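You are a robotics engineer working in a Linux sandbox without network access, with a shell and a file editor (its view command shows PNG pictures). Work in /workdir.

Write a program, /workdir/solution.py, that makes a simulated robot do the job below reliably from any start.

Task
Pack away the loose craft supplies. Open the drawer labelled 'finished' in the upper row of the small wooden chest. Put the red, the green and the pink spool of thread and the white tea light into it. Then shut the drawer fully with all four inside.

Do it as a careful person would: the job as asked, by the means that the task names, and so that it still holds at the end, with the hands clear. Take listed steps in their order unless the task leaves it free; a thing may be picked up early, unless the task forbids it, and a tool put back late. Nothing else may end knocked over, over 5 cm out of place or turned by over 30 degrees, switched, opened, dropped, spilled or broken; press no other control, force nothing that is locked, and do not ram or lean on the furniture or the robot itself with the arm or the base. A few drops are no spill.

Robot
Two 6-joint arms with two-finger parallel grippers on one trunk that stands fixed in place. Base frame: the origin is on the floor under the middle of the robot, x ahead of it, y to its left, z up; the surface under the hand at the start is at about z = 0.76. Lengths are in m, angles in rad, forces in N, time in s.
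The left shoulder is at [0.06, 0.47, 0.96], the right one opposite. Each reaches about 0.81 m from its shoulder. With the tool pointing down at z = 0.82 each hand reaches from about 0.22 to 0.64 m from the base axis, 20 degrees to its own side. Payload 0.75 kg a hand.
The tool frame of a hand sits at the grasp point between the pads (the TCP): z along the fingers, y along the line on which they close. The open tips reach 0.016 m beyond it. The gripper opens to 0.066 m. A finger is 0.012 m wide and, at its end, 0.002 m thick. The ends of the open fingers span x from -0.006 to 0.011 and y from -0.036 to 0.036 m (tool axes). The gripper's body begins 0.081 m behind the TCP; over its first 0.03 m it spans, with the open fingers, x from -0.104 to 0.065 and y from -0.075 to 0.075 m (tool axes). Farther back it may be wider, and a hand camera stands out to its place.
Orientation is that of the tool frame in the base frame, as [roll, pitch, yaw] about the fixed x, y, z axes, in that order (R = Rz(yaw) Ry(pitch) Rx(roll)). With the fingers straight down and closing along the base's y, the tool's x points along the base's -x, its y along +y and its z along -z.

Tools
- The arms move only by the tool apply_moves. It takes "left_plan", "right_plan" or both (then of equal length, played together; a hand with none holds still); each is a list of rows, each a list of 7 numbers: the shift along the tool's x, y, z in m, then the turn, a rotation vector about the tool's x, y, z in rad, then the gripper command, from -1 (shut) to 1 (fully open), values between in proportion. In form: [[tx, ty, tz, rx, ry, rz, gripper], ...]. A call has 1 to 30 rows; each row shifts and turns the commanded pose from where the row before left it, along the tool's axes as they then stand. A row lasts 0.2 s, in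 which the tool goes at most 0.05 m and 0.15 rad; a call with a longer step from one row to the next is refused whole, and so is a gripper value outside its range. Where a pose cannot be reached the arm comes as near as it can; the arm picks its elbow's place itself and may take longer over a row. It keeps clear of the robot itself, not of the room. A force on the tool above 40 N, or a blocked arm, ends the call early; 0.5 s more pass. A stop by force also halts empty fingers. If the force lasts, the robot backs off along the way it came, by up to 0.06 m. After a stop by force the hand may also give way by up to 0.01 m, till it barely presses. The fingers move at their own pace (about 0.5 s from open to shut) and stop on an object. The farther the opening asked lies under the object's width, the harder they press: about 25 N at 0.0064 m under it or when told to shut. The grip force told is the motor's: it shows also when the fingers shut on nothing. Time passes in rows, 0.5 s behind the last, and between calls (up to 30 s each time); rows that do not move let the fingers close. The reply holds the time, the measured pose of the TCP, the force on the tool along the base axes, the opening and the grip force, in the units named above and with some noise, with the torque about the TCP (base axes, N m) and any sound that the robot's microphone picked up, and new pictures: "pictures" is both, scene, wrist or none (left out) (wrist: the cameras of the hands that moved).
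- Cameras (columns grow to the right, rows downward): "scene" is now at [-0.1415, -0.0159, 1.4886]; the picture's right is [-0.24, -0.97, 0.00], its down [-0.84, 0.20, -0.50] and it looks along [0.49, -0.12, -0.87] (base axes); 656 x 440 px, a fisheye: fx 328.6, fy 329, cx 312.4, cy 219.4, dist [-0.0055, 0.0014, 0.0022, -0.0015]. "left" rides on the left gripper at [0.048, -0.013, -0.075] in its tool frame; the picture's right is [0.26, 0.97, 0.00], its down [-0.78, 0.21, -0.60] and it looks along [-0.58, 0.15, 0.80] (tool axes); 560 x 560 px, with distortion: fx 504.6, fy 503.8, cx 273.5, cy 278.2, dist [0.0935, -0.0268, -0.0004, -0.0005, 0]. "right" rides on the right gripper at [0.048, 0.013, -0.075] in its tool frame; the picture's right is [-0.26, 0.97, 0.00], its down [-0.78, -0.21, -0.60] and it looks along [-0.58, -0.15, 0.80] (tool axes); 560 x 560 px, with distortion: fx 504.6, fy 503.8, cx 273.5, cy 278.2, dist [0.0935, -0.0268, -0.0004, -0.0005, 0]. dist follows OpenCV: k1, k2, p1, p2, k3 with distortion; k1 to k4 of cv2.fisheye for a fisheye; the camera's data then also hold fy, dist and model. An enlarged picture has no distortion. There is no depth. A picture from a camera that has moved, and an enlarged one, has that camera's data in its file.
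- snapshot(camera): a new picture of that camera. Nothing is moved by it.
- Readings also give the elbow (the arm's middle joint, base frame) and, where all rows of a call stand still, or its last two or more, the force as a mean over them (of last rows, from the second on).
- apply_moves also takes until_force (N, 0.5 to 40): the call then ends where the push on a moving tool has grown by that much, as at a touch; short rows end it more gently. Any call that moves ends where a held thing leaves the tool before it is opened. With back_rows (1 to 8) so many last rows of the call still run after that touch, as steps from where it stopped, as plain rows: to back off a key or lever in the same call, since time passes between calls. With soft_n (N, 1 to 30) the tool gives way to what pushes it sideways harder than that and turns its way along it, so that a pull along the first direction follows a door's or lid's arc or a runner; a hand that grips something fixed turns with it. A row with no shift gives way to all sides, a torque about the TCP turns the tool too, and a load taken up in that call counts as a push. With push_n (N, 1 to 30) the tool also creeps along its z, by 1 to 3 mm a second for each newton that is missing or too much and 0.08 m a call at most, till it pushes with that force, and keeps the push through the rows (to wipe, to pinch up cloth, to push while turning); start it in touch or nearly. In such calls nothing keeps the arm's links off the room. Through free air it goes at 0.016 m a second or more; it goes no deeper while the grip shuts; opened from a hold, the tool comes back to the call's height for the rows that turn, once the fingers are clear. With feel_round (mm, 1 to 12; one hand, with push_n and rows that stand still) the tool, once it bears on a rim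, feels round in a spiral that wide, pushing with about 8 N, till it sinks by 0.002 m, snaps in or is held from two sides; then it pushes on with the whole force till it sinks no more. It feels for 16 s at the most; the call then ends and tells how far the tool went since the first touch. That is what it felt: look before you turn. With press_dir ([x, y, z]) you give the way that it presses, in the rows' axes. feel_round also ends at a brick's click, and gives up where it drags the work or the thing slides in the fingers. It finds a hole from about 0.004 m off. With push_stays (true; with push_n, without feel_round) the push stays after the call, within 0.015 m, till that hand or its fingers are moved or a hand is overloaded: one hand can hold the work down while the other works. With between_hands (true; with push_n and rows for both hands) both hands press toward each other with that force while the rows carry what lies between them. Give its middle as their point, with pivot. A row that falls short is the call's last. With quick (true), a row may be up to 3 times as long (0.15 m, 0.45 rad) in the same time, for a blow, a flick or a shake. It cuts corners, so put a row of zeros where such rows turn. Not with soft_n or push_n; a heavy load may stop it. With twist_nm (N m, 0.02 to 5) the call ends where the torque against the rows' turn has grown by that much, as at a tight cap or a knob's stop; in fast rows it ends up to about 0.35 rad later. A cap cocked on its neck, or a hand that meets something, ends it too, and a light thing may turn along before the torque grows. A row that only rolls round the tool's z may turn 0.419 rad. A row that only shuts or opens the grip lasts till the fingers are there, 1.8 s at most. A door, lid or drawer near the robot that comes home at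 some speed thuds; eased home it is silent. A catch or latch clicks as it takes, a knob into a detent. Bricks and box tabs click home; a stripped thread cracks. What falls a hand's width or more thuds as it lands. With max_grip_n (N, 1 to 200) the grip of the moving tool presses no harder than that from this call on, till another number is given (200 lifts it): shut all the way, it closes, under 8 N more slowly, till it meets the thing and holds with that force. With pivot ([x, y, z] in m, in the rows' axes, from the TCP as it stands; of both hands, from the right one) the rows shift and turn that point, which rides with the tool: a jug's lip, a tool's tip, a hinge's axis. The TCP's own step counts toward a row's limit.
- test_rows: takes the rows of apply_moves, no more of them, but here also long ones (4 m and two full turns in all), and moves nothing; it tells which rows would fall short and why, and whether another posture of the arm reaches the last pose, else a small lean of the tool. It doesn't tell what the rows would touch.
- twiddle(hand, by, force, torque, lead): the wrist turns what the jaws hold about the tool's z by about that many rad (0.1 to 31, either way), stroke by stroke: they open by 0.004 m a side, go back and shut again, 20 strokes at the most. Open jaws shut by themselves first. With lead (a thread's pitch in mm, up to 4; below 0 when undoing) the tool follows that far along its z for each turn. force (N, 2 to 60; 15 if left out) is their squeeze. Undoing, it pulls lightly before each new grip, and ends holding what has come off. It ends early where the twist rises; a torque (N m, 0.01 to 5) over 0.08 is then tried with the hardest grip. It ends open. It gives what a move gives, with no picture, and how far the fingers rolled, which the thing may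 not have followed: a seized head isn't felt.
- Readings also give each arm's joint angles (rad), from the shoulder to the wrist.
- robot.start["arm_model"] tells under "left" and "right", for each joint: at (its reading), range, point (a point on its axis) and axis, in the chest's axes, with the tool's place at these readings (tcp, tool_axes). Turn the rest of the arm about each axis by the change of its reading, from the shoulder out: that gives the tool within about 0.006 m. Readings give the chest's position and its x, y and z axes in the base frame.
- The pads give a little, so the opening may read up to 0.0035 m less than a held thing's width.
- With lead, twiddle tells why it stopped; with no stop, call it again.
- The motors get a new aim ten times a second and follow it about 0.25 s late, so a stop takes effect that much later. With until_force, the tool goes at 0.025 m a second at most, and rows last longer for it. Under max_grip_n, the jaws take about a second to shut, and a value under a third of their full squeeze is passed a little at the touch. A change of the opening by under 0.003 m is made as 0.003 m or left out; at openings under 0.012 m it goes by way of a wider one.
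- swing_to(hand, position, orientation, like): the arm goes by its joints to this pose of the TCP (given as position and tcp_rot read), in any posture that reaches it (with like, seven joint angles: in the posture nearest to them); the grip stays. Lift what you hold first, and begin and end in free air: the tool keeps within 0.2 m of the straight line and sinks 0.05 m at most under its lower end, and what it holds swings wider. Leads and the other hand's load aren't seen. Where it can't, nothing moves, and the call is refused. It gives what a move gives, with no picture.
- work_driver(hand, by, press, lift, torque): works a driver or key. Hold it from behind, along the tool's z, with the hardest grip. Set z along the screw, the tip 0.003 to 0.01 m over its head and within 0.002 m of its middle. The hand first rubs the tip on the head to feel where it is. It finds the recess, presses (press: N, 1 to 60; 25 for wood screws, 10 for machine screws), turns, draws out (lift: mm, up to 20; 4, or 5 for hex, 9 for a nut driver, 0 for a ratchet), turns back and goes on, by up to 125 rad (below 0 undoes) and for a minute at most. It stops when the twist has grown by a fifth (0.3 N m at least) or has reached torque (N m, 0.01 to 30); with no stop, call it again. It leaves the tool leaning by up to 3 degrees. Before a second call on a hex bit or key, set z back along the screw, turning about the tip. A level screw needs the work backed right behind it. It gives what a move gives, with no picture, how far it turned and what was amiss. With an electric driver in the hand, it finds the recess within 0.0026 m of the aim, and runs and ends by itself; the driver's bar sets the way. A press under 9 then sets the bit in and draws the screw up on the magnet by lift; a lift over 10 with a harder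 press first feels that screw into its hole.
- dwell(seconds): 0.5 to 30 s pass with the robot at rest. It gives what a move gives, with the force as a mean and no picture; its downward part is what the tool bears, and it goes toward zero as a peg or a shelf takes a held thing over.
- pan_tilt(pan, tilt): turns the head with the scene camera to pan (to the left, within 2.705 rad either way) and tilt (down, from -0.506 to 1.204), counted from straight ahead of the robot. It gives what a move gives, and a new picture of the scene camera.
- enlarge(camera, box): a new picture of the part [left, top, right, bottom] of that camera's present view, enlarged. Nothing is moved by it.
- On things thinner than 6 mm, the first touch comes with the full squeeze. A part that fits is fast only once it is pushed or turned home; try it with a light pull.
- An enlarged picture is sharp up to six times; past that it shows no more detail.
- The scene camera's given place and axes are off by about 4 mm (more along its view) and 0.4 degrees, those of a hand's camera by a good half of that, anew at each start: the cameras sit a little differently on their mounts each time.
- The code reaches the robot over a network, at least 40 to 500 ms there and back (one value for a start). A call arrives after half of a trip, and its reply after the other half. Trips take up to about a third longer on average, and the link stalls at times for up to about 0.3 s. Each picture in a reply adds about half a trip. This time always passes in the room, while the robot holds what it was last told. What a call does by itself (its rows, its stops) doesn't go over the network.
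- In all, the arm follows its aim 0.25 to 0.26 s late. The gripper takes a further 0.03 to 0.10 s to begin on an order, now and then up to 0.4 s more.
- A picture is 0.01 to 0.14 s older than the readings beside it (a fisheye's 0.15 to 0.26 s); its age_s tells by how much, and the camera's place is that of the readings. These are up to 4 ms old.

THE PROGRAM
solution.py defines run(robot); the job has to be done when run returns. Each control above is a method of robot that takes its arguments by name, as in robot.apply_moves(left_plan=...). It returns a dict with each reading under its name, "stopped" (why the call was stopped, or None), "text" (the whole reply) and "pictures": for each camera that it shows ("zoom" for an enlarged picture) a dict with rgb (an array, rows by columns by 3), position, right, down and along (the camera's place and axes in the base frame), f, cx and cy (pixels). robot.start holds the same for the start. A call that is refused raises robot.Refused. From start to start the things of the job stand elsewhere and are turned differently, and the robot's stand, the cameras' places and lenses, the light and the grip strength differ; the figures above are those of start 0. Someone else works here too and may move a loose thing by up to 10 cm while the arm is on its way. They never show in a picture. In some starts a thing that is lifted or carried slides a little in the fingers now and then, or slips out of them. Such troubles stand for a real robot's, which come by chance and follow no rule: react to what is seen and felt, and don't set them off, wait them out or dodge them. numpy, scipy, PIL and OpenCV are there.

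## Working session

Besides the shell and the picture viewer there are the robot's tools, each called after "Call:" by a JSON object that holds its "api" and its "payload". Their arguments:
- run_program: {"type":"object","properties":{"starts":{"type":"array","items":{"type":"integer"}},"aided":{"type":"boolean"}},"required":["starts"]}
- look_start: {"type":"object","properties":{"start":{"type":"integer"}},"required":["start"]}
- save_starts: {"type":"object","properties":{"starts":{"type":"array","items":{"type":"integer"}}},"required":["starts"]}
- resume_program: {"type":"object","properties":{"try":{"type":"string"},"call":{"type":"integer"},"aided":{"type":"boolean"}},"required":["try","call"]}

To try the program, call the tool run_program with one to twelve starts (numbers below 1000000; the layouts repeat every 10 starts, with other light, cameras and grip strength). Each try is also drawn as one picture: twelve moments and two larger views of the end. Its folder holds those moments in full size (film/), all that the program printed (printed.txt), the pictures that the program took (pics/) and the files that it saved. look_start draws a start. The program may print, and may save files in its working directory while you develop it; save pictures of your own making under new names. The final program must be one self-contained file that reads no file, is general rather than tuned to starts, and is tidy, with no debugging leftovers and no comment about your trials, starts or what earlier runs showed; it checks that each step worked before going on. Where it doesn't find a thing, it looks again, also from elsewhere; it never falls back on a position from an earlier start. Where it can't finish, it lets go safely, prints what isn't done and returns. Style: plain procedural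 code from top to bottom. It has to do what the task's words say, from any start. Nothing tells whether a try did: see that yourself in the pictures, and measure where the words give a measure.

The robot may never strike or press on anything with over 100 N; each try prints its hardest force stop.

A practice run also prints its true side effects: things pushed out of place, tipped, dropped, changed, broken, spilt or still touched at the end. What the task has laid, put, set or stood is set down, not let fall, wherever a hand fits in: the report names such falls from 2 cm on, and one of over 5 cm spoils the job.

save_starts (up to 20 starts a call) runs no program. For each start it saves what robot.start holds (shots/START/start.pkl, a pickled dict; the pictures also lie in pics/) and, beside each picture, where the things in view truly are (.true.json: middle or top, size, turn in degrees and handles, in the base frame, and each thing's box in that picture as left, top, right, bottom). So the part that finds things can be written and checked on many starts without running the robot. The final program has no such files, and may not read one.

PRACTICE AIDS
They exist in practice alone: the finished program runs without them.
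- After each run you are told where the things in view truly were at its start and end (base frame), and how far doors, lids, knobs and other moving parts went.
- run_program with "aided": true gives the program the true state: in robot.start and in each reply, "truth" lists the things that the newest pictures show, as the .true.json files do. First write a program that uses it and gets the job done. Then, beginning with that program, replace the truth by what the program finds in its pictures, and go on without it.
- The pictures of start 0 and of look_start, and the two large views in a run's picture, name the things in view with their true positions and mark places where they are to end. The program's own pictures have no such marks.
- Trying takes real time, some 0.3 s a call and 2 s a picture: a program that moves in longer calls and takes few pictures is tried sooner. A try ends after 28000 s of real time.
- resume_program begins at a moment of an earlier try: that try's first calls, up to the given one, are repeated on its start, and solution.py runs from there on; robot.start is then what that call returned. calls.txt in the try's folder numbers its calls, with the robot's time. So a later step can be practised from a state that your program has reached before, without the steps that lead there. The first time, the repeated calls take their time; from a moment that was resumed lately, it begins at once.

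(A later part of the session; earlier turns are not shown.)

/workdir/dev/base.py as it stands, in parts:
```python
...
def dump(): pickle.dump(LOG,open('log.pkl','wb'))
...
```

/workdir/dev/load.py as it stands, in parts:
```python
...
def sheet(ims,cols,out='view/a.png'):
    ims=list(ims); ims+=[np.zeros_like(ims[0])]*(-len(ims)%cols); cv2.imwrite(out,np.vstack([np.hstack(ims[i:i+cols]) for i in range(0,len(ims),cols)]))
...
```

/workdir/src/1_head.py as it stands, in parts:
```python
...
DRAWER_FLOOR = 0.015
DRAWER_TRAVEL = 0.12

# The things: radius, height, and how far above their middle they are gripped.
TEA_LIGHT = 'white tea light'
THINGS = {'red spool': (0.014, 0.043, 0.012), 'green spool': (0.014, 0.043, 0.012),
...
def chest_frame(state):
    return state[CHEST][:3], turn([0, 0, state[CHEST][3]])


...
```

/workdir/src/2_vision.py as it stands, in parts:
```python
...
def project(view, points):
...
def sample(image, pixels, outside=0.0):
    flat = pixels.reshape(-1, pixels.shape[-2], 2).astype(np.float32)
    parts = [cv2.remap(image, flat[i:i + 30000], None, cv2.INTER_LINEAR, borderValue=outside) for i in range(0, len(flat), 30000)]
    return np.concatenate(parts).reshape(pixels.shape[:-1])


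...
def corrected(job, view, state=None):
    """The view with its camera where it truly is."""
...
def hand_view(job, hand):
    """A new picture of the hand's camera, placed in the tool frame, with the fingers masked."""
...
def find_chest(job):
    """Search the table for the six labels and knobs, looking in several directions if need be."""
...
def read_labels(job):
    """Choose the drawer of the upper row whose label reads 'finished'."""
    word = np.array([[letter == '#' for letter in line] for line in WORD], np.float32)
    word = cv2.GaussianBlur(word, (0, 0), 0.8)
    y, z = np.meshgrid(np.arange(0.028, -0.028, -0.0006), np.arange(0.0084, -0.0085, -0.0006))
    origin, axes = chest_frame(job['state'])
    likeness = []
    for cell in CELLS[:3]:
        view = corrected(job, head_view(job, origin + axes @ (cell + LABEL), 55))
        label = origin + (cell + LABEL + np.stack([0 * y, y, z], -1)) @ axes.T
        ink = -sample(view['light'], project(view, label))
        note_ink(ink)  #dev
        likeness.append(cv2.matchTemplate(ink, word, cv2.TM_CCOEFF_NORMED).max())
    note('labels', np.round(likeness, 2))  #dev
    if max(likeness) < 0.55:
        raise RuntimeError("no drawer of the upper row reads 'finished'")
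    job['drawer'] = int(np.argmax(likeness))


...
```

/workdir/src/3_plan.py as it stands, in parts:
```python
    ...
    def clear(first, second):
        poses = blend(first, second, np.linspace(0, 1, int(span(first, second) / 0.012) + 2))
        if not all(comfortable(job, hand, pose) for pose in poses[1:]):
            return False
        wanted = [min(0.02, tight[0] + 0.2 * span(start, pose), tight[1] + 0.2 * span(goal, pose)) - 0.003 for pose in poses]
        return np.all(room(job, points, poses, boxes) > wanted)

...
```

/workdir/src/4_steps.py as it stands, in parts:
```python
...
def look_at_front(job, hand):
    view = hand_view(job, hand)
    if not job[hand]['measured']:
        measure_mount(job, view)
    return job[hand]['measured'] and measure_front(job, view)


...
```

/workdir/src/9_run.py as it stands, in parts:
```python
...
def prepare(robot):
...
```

```bash
cd /workdir; cat dev/build.py dev/devlib.py dev/load.py; cat /tmp/t.py; ls runs/003_start0 runs/003_start0/pics runs/004_start21/pics
```

```text
import sys,glob,re
src=''.join(open(f).read() for f in sorted(glob.glob('/workdir/src/[0-9]*.py')))
if len(sys.argv)>1 and sys.argv[1]=='final':
    src=''.join(l for l in src.splitlines(True) if not l.rstrip().endswith('#dev'))
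else:
    if len(sys.argv)>1: src+=open(sys.argv[1]).read()
    src+=open('/workdir/dev/devlib.py').read()
open('/workdir/solution.py','w').write(src); compile(src,'solution.py','exec'); print(len(src.splitlines()),'lines')

# ---- dev only
import pickle as _pk, time as _tm, os as _os
np.set_printoptions(precision=4, suppress=True, linewidth=200)
_LOG=[]; _NOTES=[]; _FITS=[]; _STATE={'job':None,'calls':0,'t':0}
def note(*a): _NOTES.append(f"[{_STATE['calls']:3d} t={_STATE['t']:.0f}] "+' '.join(str(x) for x in a))
def note_move(job,hand,goal,reply):
    p,R=true_pose(job,hand)
    note('   move',hand[0],np.round(goal[0],3),'err',np.round((p-goal[0])*1000,1),'rot',round(np.degrees(np.linalg.norm(turn_between(R,goal[1]))),1),'F',round(float(np.linalg.norm(reply[hand+'_ft_force']))) if reply else None,'gap',job[hand]['gap'],'q5',job[hand]['angles'][4])
def note_fit(view,loops,pts,found,hit): _FITS.append((_STATE['calls'],view['rgb'],view['hidden'],loops,pts,found,hit))
_INK=[]
def note_ink(ink): _INK.append(ink)
class _Rec:
    def __init__(s,robot): s.r=robot; s.start=robot.start; s.Refused=robot.Refused; _LOG.append(('start',{},robot.start))
    def __getattr__(s,name):
        def call(**kw):
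            o=getattr(s.r,name)(**kw); _LOG.append((name,kw,o)); _STATE['calls']+=1; _STATE['t']=o.get('time',_STATE['t']); return o
        return call
_run=run
def run(robot):
    t=_tm.process_time()
    try: _run(_Rec(robot))
    finally:
        note('cpu',round(_tm.process_time()-t,1))
        if not _os.environ.get('REPLAY'):
            _pk.dump(_LOG,open('log.pkl','wb')); open('notes.txt','w').write('\n'.join(_NOTES)+'\n')
# exec this for offline work: program + dev helpers
import glob,os,pickle,sys,time
os.environ['REPLAY']='1'
exec(compile(''.join(open(f).read() for f in sorted(glob.glob('/workdir/src/[0-9]*.py')))+open('/workdir/dev/devlib.py').read(),'prog','exec'))
def draw_fit(f,size=None):
    n,rgb,hid,loops,pts,found,hit=f; im=rgb[...,::-1].copy(); im[hid>0]=im[hid>0]*0.7+[50,0,0]
    for q in loops.reshape(-1,2): cv2.circle(im,tuple(np.int32(np.clip(q,-1e4,1e4)*16)),12,(255,128,0),-1,cv2.LINE_AA,4)
    for q,g,h in zip(pts,found,hit):
        if g: cv2.circle(im,tuple(np.int32(q*16)),20,(0,255,0) if h else (0,0,255),-1,cv2.LINE_AA,4)
    cv2.putText(im,str(n),(5,25),0,0.8,(0,255,255),2)
    return cv2.resize(im,(size,size),interpolation=cv2.INTER_AREA) if size else im
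def sheet(ims,cols,out='view/a.png'):
    ims=list(ims); ims+=[np.zeros_like(ims[0])]*(-len(ims)%cols); cv2.imwrite(out,np.vstack([np.hstack(ims[i:i+cols]) for i in range(0,len(ims),cols)]))
class Done(Exception): pass
class Replay:
    Refused=ValueError
    def __init__(s,d): s.L=pickle.load(open(d+'/log.pkl','rb')); s.start=s.L[0][2]; s.i=0
    def __getattr__(s,name):
        def call(**kw):
            s.i+=1
            if s.i>=len(s.L) or s.L[s.i][0]!=name or ('pictures' in kw)!=('pictures' in s.L[s.i][1]): raise Done(f'diverged at {s.i}')
            return s.L[s.i][2]
        return call
def replay(d):
    _NOTES.clear(); _FITS.clear(); _LOG.clear(); _STATE['calls']=0; r=Replay(d)
    try: run(r)
    except Done as e: print(e)
    return r
exec(open('dev/load.py').read())
WORD=['#'*5]*3
ims=[];inks=[]
for s in (21,26,33,47,58):
    L=pickle.load(open(f'runs/004_start{s}/log.pkl','rb'))
    class R0:
        start=L[0][4]
        def pan_tilt(**k): return L[2][4]
        n=0
        def enlarge(camera,box): R0.n+=1; return L[3 if box[2]-box[0]>300 else 4][4]
    job=prepare(R0); _NOTES.clear(); t=time.time(); find_chest(job)
    try: read_labels(job)
    except RuntimeError: pass
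    job['drawer']=0; inks.append(_INK[-3])
    t1=time.time(); survey(job); print(s,job['state'][CHEST],round(t1-t,1),round(time.time()-t1,1))
    T=[t['centre'] for t in L[2][4]['truth'] if t['name'] in('thread spool','tea light')]
    K=[t for t in L[2][4]['truth'] if t['name']=='finished drawer'][0]['handles'][0]; off=job['state'][CHEST][:3]-[0.554,K[1]+0.128,0.76]
    for n,th in job['things'].items(): d=th['middle']-off-np.array(T); print('   ',n,np.round(d[np.argmin(np.linalg.norm(d,axis=1))]*1000,1),th['hits'],round(th['share'],2),np.round(th['axis'],2))
    if s==21: print('\n'.join(_NOTES))
ink=np.mean(inks,0); ink=(ink-np.median(ink))/(ink.max()-np.median(ink))
print('\n'.join(''.join('#' if v>0.33 else '.' for v in r) for r in ink))
runs/003_start0:
calls.txt
film
film.png
log.pkl
pics
printed.txt
solution.py

runs/003_start0/pics:
000_left.json
000_left.png
000_right.json
000_right.png
000_scene.json
000_scene.png
001_scene.json
001_scene.png
002_left.json
002_left.png
003_left.json
003_left.png
004_left.json
004_left.png
006_left.json
006_left.png
007_left.json
007_left.png
007_scene.json
007_scene.png
008_left.json
008_left.png
008_scene.json
008_scene.png
009_left.json
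009_left.png
009_scene.json
009_scene.png
010_left.json
010_left.png
010_scene.json
010_scene.png
011_left.json
011_left.png
011_scene.json
011_scene.png
012_left.json
012_left.png
012_scene.json
012_scene.png
013_left.json
013_left.png
013_scene.json
013_scene.png
014_left.json
014_left.png
014_scene.json
014_scene.png
015_left.json
015_left.png
015_scene.json
015_scene.png
016_left.json
016_left.png
016_scene.json
016_scene.png
017_zoom.json
017_zoom.png
018_scene.json
018_scene.png
019_left.json
019_left.png
019_scene.json
019_scene.png
020_zoom.json
020_zoom.png
021_left.json
021_left.png
021_scene.json
021_scene.png
022_zoom.json
022_zoom.png
023_left.json
023_left.png
023_scene.json
023_scene.png
024_zoom.json
024_zoom.png
025_left.json
025_left.png
025_scene.json
025_scene.png
026_zoom.json
026_zoom.png

runs/004_start21/pics:
000_left.json
000_left.png
000_right.json
000_right.png
000_scene.json
000_scene.png
002_scene.json
002_scene.png
003_zoom.json
003_zoom.png
004_zoom.json
004_zoom.png
005_zoom.json
005_zoom.png
006_zoom.json
006_zoom.png
007_zoom.json
007_zoom.png
008_zoom.json
008_zoom.png
009_left.json
009_left.png
010_left.json
010_left.png
012_left.json
012_left.png
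013_left.json
013_left.png
014_left.json
014_left.png
016_left.json
016_left.png
018_left.json
018_left.png
020_left.json
020_left.png
022_left.json
022_left.png
023_left.json
023_left.png
027_right.json
027_right.png
029_right.json
029_right.png
031_right.json
031_right.png
032_right.json
032_right.png
035_right.json
035_right.png
036_right.json
036_right.png
039_left.json
039_left.png
039_right.json
039_right.png
040_left.json
040_left.png
040_right.json
040_right.png
041_left.json
041_left.png
041_right.json
041_right.png
043_left.json
043_left.png
043_right.json
043_right.png
```

```bash
cd /workdir; cat dev/e2.py | head -80; python3 - <<'E'
import pickle
L=pickle.load(open('runs/004_start21/log.pkl','rb'))
for i,l in enumerate(L): print(i,l[0],l[1],list(l[4].get('pictures',{}).keys()), [ (k,v['rgb'].shape) for k,v in l[4].get('pictures',{}).items()][:1])
print(L[2][4]['truth'])
E
```

```text
def run(robot):
    try: main(robot)
    finally: dump()
def drawer(o): return [t for t in o.get('truth',[]) if t['name']=='finished drawer']
def main(robot):
    keep('start',robot.start)
    L=Arm(robot,'left'); Rr=Arm(robot,'right')
    K=np.array(drawer(robot.start)[0]['handles'][0])
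    o=keep('pan',robot.pan_tilt(pan=0.1,tilt=0.85))
    R=tool(0,0.8)
    o=L.go(K+[-0.09,0,0.05],R,tag='view',pictures='wrist',hold=1)
    for back in (0.05,0.025,0.0):
        c=o['pictures']['left']; b=knob_blob(c,K); 
        d=np.linalg.norm(np.array([0.531,K[1],K[2]])-c['position'])
        Kv=c['position']+rays(c,b[1:3])[0]*0.0105*c['f']/b[3]
        Kw=c['position']+rays(c,b[1:3])[0]*d
        print(b,d,Kv,Kw)
        e=np.array(o['left_position'])-L.p
        o=L.go(Kw+[-back,0,0]-e*0.5,tag='appr',pictures='wrist',hold=1,g=0.3,step=0.02)
    o=L.go(L.p,g=-1,hold=3,tag='grip',pictures='both')
    for i in range(4):
        o=L.go(L.p+[-0.029,0,0],step=0.01,tag='pull',pictures='both'); print(drawer(o))
    o=L.go(L.p,g=0.3,hold=3,tag='open',pictures='both'); print(drawer(o))
    o=L.go(L.p+[-0.04,0,0.04],tag='back',pictures='both',g=1)
    o=L.go([0.40,K[1]+0.02,1.03],tool(-0.2,0.1),tag='over',pictures='both',hold=1)
    o=L.go([0.46,K[1]+0.02,1.03],tool(-0.8,0.3),tag='over',pictures='both',hold=1)
    o=L.go([0.3,0.42,1.12],tool(-0.2,0),tag='park',pictures='both'); print(drawer(o))
    c=o['pictures']['scene']
    zoom_at(robot,'scene',c,[0.49,K[1],0.89],45,'drawer')
    # gripper shape, from three sides
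    o=keep('pan',robot.pan_tilt(pan=0.3,tilt=0.75))
    for R in (tool(-1.0,1.0,0),tool(-1.0,1.0,1.57),tool(-1.57,1.3,0)):
        o=L.go([0.25,0.05,1.1],R,tag='shape',pictures='both',hold=1)
        c=o['pictures']['scene']
        zoom_at(robot,'scene',c,L.p-R[:,2]*0.06,90,'shapez')
    o=L.go(L.p,g=-1,hold=3,tag='shut',pictures='both')
    zoom_at(robot,'scene',c,L.p-R[:,2]*0.06,90,'shapez')
0 start None ['scene', 'right', 'left'] [('scene', (440, 656, 3))]
1 park left [] []
2 pan None ['scene'] [('scene', (440, 656, 3))]
3 all None ['zoom'] [('zoom', (656, 656, 3))]
4 chest None ['zoom'] [('zoom', (656, 656, 3))]
5 thing None ['zoom'] [('zoom', (656, 656, 3))]
6 thing None ['zoom'] [('zoom', (656, 656, 3))]
7 thing None ['zoom'] [('zoom', (656, 656, 3))]
8 thing None ['zoom'] [('zoom', (656, 656, 3))]
9 view left ['left'] [('left', (560, 560, 3))]
10 view left ['left'] [('left', (560, 560, 3))]
11 view left ['left'] [('left', (560, 560, 3))]
12 view left ['left'] [('left', (560, 560, 3))]
13 view left ['left'] [('left', (560, 560, 3))]
14 view left ['left'] [('left', (560, 560, 3))]
15 mid left [] []
16 above left ['left'] [('left', (560, 560, 3))]
17 near left ['left'] [('left', (560, 560, 3))]
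18 up left [] []
19 above left ['left'] [('left', (560, 560, 3))]
20 near left ['left'] [('left', (560, 560, 3))]
21 up left [] []
22 park left [] []
23 above right ['right'] [('right', (560, 560, 3))]
24 near right ['right'] [('right', (560, 560, 3))]
25 up right [] []
26 above right ['right'] [('right', (560, 560, 3))]
27 near right ['right'] [('right', (560, 560, 3))]
28 up right [] []
29 view right ['right'] [('right', (560, 560, 3))]
30 view right ['right'] [('right', (560, 560, 3))]
31 park right [] []
32 fingers None ['right', 'left'] [('right', (560, 560, 3))]
33 fingers None ['right', 'left'] [('right', (560, 560, 3))]
34 fingers None ['right', 'left'] [('right', (560, 560, 3))]
35 fingers None ['right', 'left'] [('right', (560, 560, 3))]
[{'name': 'finished drawer', 'centre': [0.612, 0.056, 0.891], 'handles': [[0.531, 0.056, 0.894]], 'moves': 'slides', 'axis': [-1.0, 0.0, 0.0], 'now': 0.0005, 'shut_open': [0.0, 0.12]}, {'name': 'thread spool', 'centre': [0.472, -0.141, 0.781], 'size': [0.028, 0.028, 0.043], 'yaw': 49.0, 'tilt': 0, 'foot_top_z': [0.76, 0.803]}, {'name': 'thread spool', 'centre': [0.453, -0.089, 0.781], 'size': [0.028, 0.028, 0.043], 'yaw': -154.0, 'tilt': 0, 'foot_top_z': [0.76, 0.803]}, {'name': 'thread spool', 'centre': [0.507, 0.234, 0.781], 'size': [0.028, 0.028, 0.043], 'yaw': 72.0, 'tilt': 0, 'foot_top_z': [0.76, 0.803]}, {'name': 'tea light', 'centre': [0.407, 0.075, 0.772], 'size': [0.038, 0.038, 0.024], 'yaw': 35.0, 'tilt': 0, 'foot_top_z': [0.76, 0.784]}, {'name': 'rings drawer', 'centre': [0.61, 0.312, 0.891], 'handles': [[0.529, 0.312, 0.894]], 'moves': 'slides', 'axis': [-1.0, 0.0, 0.0], 'now': 0.0014, 'shut_open': [0.0, 0.12]}]
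```

View /workdir/runs/004_start21/pics/003_zoom.png

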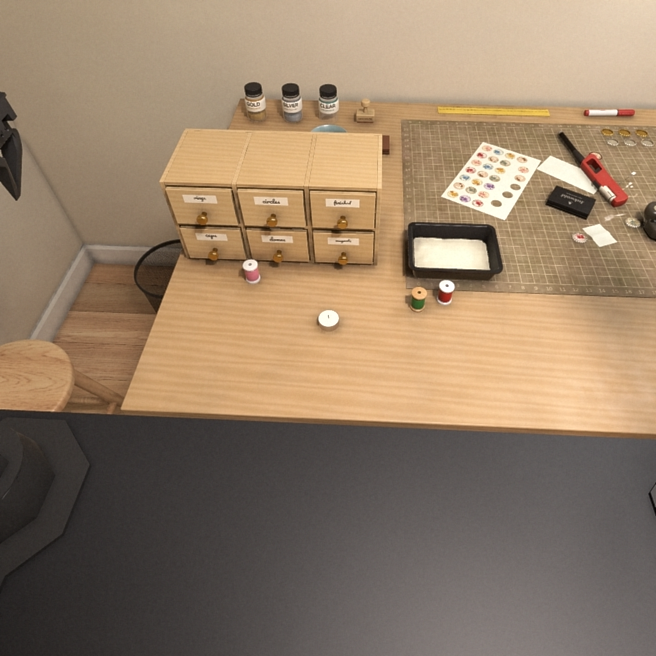

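```bash
cd /workdir; cat > dev/old.py <<'E'
# helpers for old-format logs (runs/004)
exec(open('dev/load.py').read())
def old_job(s):
    L=pickle.load(open(f'runs/004_start{s}/log.pkl','rb'))
    class R0:
        start=L[0][4]; cur=None
        def pan_tilt(**k): return L[2][4]
        def enlarge(camera,box): return L[3 if box[2]-box[0]>300 else 4][4]
        def apply_moves(**k): return R0.cur
    job=prepare(R0); find_chest(job); job['drawer']=0
    def wv(i):
        R0.cur=L[i][4]; return hand_view(job,L[i][1])
    views={}
    for i,l in enumerate(L):
        if l[0]=='view':
            R0.cur=l[4]; ok=look_at_front(job,l[1])
    return L,job,wv
E
cat > /tmp/t2.py <<'E'
exec(open('dev/old.py').read())
inks=[]
for s in (21,33,47,58):
    L,job,wv=old_job(s)
    y, z = np.meshgrid(np.arange(0.028, -0.028, -0.0002), np.arange(0.0084, -0.0085, -0.0002))
    origin, axes = chest_frame(job['state'])
    for i in range(9,15):
        v=corrected(job,wv(i))
        label = origin + (CELLS[0] + LABEL + np.stack([0 * y, y, z], -1)) @ axes.T
        px=project(v,label)
        if px.min()<0 or px.max()>560 or sample(v['hidden'],px).max()>0: continue
        g=v['rgb'][...,1].astype(np.float32)
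        inks.append(sample(g,px))
    print(s,len(inks)); print('\n'.join(n for n in _NOTES if 'front' in n or 'mount' in n)); _NOTES.clear()
sheet([np.uint8(i) for i in inks],3)
pickle.dump(inks,open('/tmp/inks.pkl','wb'))
E
python3 /tmp/t2.py
```

```text
21 4
[  0 t=0] front None 243 0.86 look [0. 0. 0. 0. 0. 0.] out [0.6 0.8 1.1 0.3 0.2 0. ]
[  0 t=0] mount [-2.   1.4  2.1] 0.8541666666666666
[  0 t=0] front left 194 0.93 look [-0.1  0.   0.  -0.   0.  -0. ] out [ 0.6  0.9  1.2  0.3  0.1 -0. ]
[  0 t=0] front left 165 0.89 look [ 0.2 -0.1  0.5  0.2  0.2  0. ] out [0.6 0.9 1.2 0.3 0.1 0. ]
[  0 t=0] front left 134 0.96 look [ 0.4  0.3  0.1 -0.2  0.  -0. ] out [ 0.7  1.   1.2  0.2 -0.1 -0. ]
[  0 t=0] front left 135 0.94 look [ 0.   0.1  0.7 -0.1  0.5 -0.2] out [ 0.7  0.9  1.2  0.3 -0.1 -0. ]
[  0 t=0] front left 175 0.95 look [-0.3 -0.1 -0.3  0.  -0.6 -0.3] out [ 0.7  1.   1.2  0.2 -0.1 -0.1]
[  0 t=0] front left 123 0.94 look [ 0.8  0.1  0.3 -0.3  0.2 -0.1] out [ 0.7  1.   1.2  0.2 -0.1 -0.1]
[  0 t=0] mount [-0.7  3.3  2.2] 1.0
[  0 t=0] front right 92 0.93 look [-0.  0.  0.  0. -0. -0.] out [ 0.7  1.   1.2  0.2 -0.1 -0.1]
[  0 t=0] front right 188 0.94 look [ 0.   0.1 -0.4  0.1 -0.2 -0.1] out [ 0.8  1.   1.2  0.2 -0.1 -0.1]
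33 8
[  0 t=0] front None 250 0.88 look [0. 0. 0. 0. 0. 0.] out [ 0.6  0.9  1.1  0.3  0.1 -0. ]
[  0 t=0] mount [ 2.9 -1.7 -3.4] 0.92
[  0 t=0] front left 186 0.92 look [-0.1  0.1 -0.1  0.   0.   0. ] out [ 0.6  1.   1.2  0.2  0.1 -0.1]
[  0 t=0] front left 150 0.92 look [ 0.   0.1  0.   0.1 -0.1  0. ] out [ 0.6  1.   1.2  0.2  0.  -0.1]
[  0 t=0] front left 135 0.96 look [-0.1 -0.1 -0.1  0.4  0.1 -0.2] out [ 0.8  1.1  1.3  0.1 -0.1 -0.2]
[  0 t=0] front left 134 0.95 look [ 0.1 -0.5 -0.5  0.4 -0.8  0.2] out [ 0.9  1.2  1.3  0.1 -0.2 -0.3]
[  0 t=0] front left 188 0.94 look [-0.4 -0.6 -0.8 -0.2 -0.7  0.5] out [ 0.9  1.2  1.3  0.  -0.2 -0.3]
[  0 t=0] front left 109 0.93 look [-0.2 -0.3  0.4  0.6  0.3  0.1] out [ 0.9  1.2  1.3  0.1 -0.2 -0.3]
[  0 t=0] mount [-1.7  0.7  3.5] 0.9387755102040817
[  0 t=0] front right 109 0.93 look [-0.  -0.1 -0.  -0.   0.  -0. ] out [ 0.9  1.2  1.3  0.1 -0.2 -0.3]
[  0 t=0] front right 223 0.94 look [-0.8  1.  -0.1 -0.4 -0.4 -0.6] out [ 1.   1.3  1.3  0.1 -0.3 -0.4]
47 12
[  0 t=0] front None 246 0.87 look [0. 0. 0. 0. 0. 0.] out [ 0.7  1.   1.3  0.1 -0.1 -0.1]
[  0 t=0] mount [-2.7  0.3  0.1] 0.8571428571428571
[  0 t=0] front left 196 0.9 look [-0.1  0.  -0.   0.   0.  -0. ] out [ 0.7  1.1  1.4  0.1 -0.1 -0.1]
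[  0 t=0] front left 160 0.91 look [ 0.2 -0.2  0.1  0.   0.1  0.4] out [ 0.7  1.1  1.4  0.  -0.1 -0.1]
[  0 t=0] front left 128 0.96 look [ 0.2 -0.1 -0.   0.1  0.   0.1] out [ 0.7  1.2  1.5  0.  -0.2 -0.2]
[  0 t=0] front left 124 0.94 look [ 0.2  0.2  0.4  0.2  0.1 -0.5] out [ 0.7  1.2  1.4  0.1 -0.2 -0.1]
[  0 t=0] front left 193 0.95 look [ 0.2 -0.6 -0.2  0.6 -0.5  0.1] out [ 0.7  1.1  1.4  0.1 -0.2 -0.1]
[  0 t=0] front left 116 0.93 look [ 0.3 -0.3  0.8  0.7  0.8 -0.1] out [ 0.6  1.1  1.3  0.2 -0.1 -0.1]
[  0 t=0] mount [0.1 0.4 1.4] 0.9183673469387755
[  0 t=0] front right 88 0.91 look [-0.1 -0.1 -0.1  0.   0.  -0. ] out [ 0.6  1.1  1.3  0.2 -0.1 -0.1]
[  0 t=0] front right 191 0.96 look [-0.1  0.4  0.  -0.2  0.  -0.2] out [ 0.7  1.1  1.4  0.1 -0.2 -0.1]
58 16
[  0 t=0] front None 249 0.88 look [0. 0. 0. 0. 0. 0.] out [ 0.5  0.9  1.1  0.3  0.1 -0. ]
[  0 t=0] mount [ 2.   2.  -1.8] 0.9387755102040817
[  0 t=0] front left 177 0.9 look [ 0.  -0.1  0.1 -0.1 -0.  -0. ] out [ 0.6  1.   1.2  0.2  0.1 -0.1]
[  0 t=0] front left 146 0.91 look [ 0.1 -0.4  0.1 -0.1  0.1  0.4] out [ 0.7  1.   1.2  0.3  0.  -0.2]
[  0 t=0] front left 134 0.97 look [ 0.4  0.7  0.1 -0.5 -0.1 -0.6] out [ 0.7  1.1  1.2  0.3 -0.1 -0.2]
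[  0 t=0] front left 112 0.97 look [-0.   0.4  0.5 -0.   0.3 -0.5] out [ 0.7  1.1  1.2  0.3 -0.1 -0.2]
[  0 t=0] front left 202 0.96 look [-0.2 -0.6 -0.1  1.  -0.6 -0.1] out [ 0.7  1.   1.1  0.4 -0.  -0.2]
[  0 t=0] front left 104 0.92 look [ 0.1  0.3  0.3 -0.   0.3 -0.2] out [ 0.7  1.   1.1  0.4  0.  -0.2]
[  0 t=0] mount [-0.7  2.1  0.6] 0.9591836734693877
[  0 t=0] front right 92 0.93 look [ 0.  0. -0.  0. -0. -0.] out [ 0.7  1.   1.1  0.4 -0.  -0.2]
[  0 t=0] front right 187 0.95 look [-0.7  0.6 -0.7 -0.1 -0.6 -0.4] out [ 0.7  1.1  1.1  0.3 -0.  -0.2]
```

View /workdir/view/a.png

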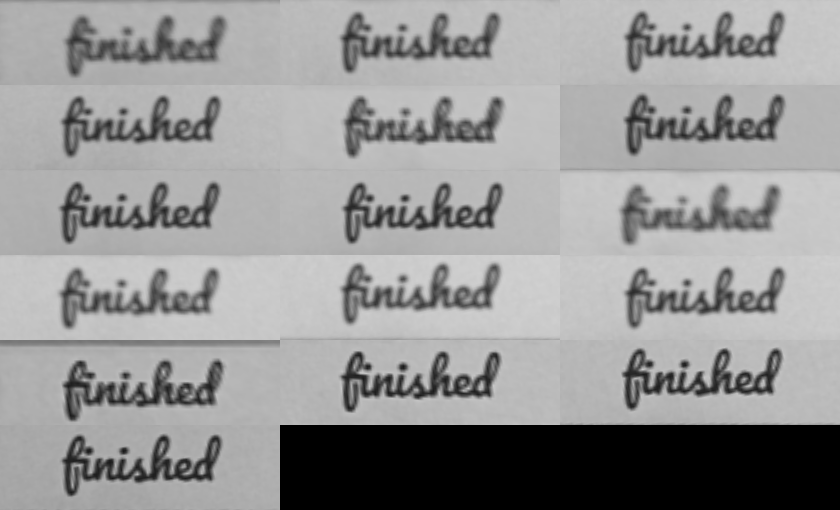

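```bash
cd /workdir; cat > /tmp/t3.py <<'E'
exec(open('dev/old.py').read())
inks=pickle.load(open('/tmp/inks.pkl','rb'))
g=inks[13]; g=(np.median(g)-g)/(np.median(g)-g.min())
g=g[12:78,60:225]
s=cv2.resize(g,(g.shape[1]//3,g.shape[0]//3),interpolation=cv2.INTER_AREA)
W=[''.join('#' if v>0.42 else ' ' for v in r) for r in s]
print('\n'.join(W))
while not W[0].strip(): W=W[1:]
while not W[-1].strip(): W=W[:-1]
W=[w.replace(' ','.') for w in W]
open('/tmp/word.txt','w').write("WORD = [\n"+''.join(f"    '{w}',\n" for w in W)+"]\n")
WORD=W
for s in (21,26,33,47,58):
    L,job,wv=old_job(s); _NOTES.clear(); read_labels(job); print(_NOTES,job['drawer'])
E
python3 /tmp/t3.py
```

```text
     ##                          ###              ###  
    ####                        ####              ###  
   #####                        ####             ####  
   ## ##                       ## ##             ####  
   ## ####          ##         ## ##             ####  
  ## ## ##          ##         ####             #####  
  ####                        #####             ####   
 ######         #             ####              ####   
 ########   ## ### ##    ##   #######  ####   #####    
 ###   ##  ####### ##    ##   ####### ###### ######    
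 ##  # ##  ######  ##   ###   ######  ## ###### ###    
 ## ## ##  ### ##  ##  #####  ### ##  ####  ##  ##     
 ## ## ## #### ## ### ### ##  ### ##  ###   ##  ##     
 ## ## ######  #########  ######  ################     
 ## ## ######  ######## ########   ### ###########     
 ## ##                   ##                            
 ## ##                                                 
 #####                                                 
  ###                                                  
  ###                                                  
                                                       
                                                       
['[  0 t=0] labels [0.91 0.6  0.35]'] 0
['[  0 t=0] labels [0.93 0.59 0.36]'] 0
['[  0 t=0] labels [0.91 0.59 0.36]'] 0
['[  0 t=0] labels [0.93 0.58 0.35]'] 0
['[  0 t=0] labels [0.91 0.6  0.35]'] 0
```

```bash
cd /workdir; python3 - <<'E'
s=open('src/1_head.py').read()
w=open('/tmp/word.txt').read()
s=s.replace("DRAWER_TRAVEL = 0.12\n","DRAWER_TRAVEL = 0.12\n\n# The word on the label as it is written, at 0.6 mm a character.\n"+w)
open('src/1_head.py','w').write(s)
s=open('src/2_vision.py').read()
s=s.replace("max(likeness) < 0.55","max(likeness) < 0.72")
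open('src/2_vision.py','w').write(s)
E
cat > /tmp/t4.py <<'E'
exec(open('dev/old.py').read())
ims=[]
for s in (21,26,33,47,58):
    L,job,wv=old_job(s)
    for i,l in enumerate(L):
        if l[0] in('near',):
            ims.append(cv2.resize(l[4]['pictures'][l[1]]['rgb'][...,::-1],(400,400),interpolation=cv2.INTER_AREA))
sheet(ims,4)
E
python3 /tmp/t4.py; cat dev/e3.py | head -60
```

```text
def run(robot):
    try: main(robot)
    finally: dump()
def drawer(o): return [t for t in o.get('truth',[]) if t['name']=='finished drawer']
def main(robot):
    keep('start',robot.start)
    L=Arm(robot,'left'); Rr=Arm(robot,'right')
    L.go([0.3,0.45,1.15],tool(0,0),tag='park')
    o=keep('pan',robot.pan_tilt(pan=0.05,tilt=0.85)); c=o['pictures']['scene']
    K=np.array(drawer(o)[0]['handles'][0])
    things=[t for t in o['truth'] if t['name'] in('thread spool','tea light')]
    zoom_at(robot,'scene',c,[0.42,0.06,0.78],170,'all')
    zoom_at(robot,'scene',c,K+[0,0.128,-0.03],80,'chest')
    for t in things: zoom_at(robot,'scene',c,t['centre'],50,'thing')
    for p,R in (([0.33,0.2,1.05],tool(-0.3,0.2)),([0.36,0.14,0.95],tool(-0.7,0.4)),([0.42,0.07,0.97],tool(-0.7,0.4)),([0.40,0.05,0.93],tool(-0.4,0.8)),([0.36,0.22,0.9],tool(-0.2,0.5)),([0.36,0.0,0.9],tool(-0.2,0.5))):
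        L.go(np.array(p)+[0,K[1],0],R,tag='view',pictures='wrist',hold=1)
    L.go([0.33,0.2,0.98],tool(-0.6,0.35),tag='mid')
    for A,sy in ((L,0.47),(Rr,-0.47)):
        for t in things:
            P=np.array(t['centre'])
            if (P[1]>-0.02)!=(A is L): continue
            yaw=np.arctan2(P[1]-sy,P[0]-0.06); R=tool(yaw,0.35)
            if P[0]>0.44 and P[1]>-0.1: R=tool(yaw*0.5,0.65)
            G=np.array([P[0],P[1],t['foot_top_z'][1]])
            A.go(G-R[:,2]*0.12,R,tag='above',pictures='wrist',hold=1)
            A.go(G-R[:,2]*0.045,R,tag='near',pictures='wrist',hold=1)
            A.go(G-R[:,2]*0.14,R,tag='up')
        if A is L:
            L.go([0.3,0.45,1.15],tool(0,0),tag='park')
        else:
            for p,R in (([0.33,-0.15,1.0],tool(0.5,0.3)),([0.36,-0.08,0.95],tool(0.7,0.5))):
                A.go(np.array(p)+[0,K[1],0],R,tag='view',pictures='wrist',hold=1)
            A.go([0.3,-0.45,1.15],tool(0,0),tag='park')
    for g in (1,0.3,-0.2,-1):
        L.g=Rr.g=g
        keep('fingers',robot.apply_moves(left_plan=[[0,0,0,0,0,0,g]]*3,right_plan=[[0,0,0,0,0,0,g]]*3,pictures='wrist'))
    if abs(K[1]-0.106)<0.01:
        o=keep('pan',robot.pan_tilt(pan=0.1,tilt=0.75)); c=o['pictures']['scene']
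        P=np.array([0.25,0.0,1.1]); d=P+[0,0.05,0]-c['position']; d/=np.linalg.norm(d)
        z=np.cross(d,[0,0,1]); z/=np.linalg.norm(z); 
        for R in (np.c_[np.cross(d,z),d,z],np.c_[d,np.cross(z,d),z]):
            o=L.go(P,R,g=-0.15,tag='shape',pictures='both',hold=1)
            zoom_at(robot,'scene',c,L.p-R[:,2]*0.06,85,'shapez')
```

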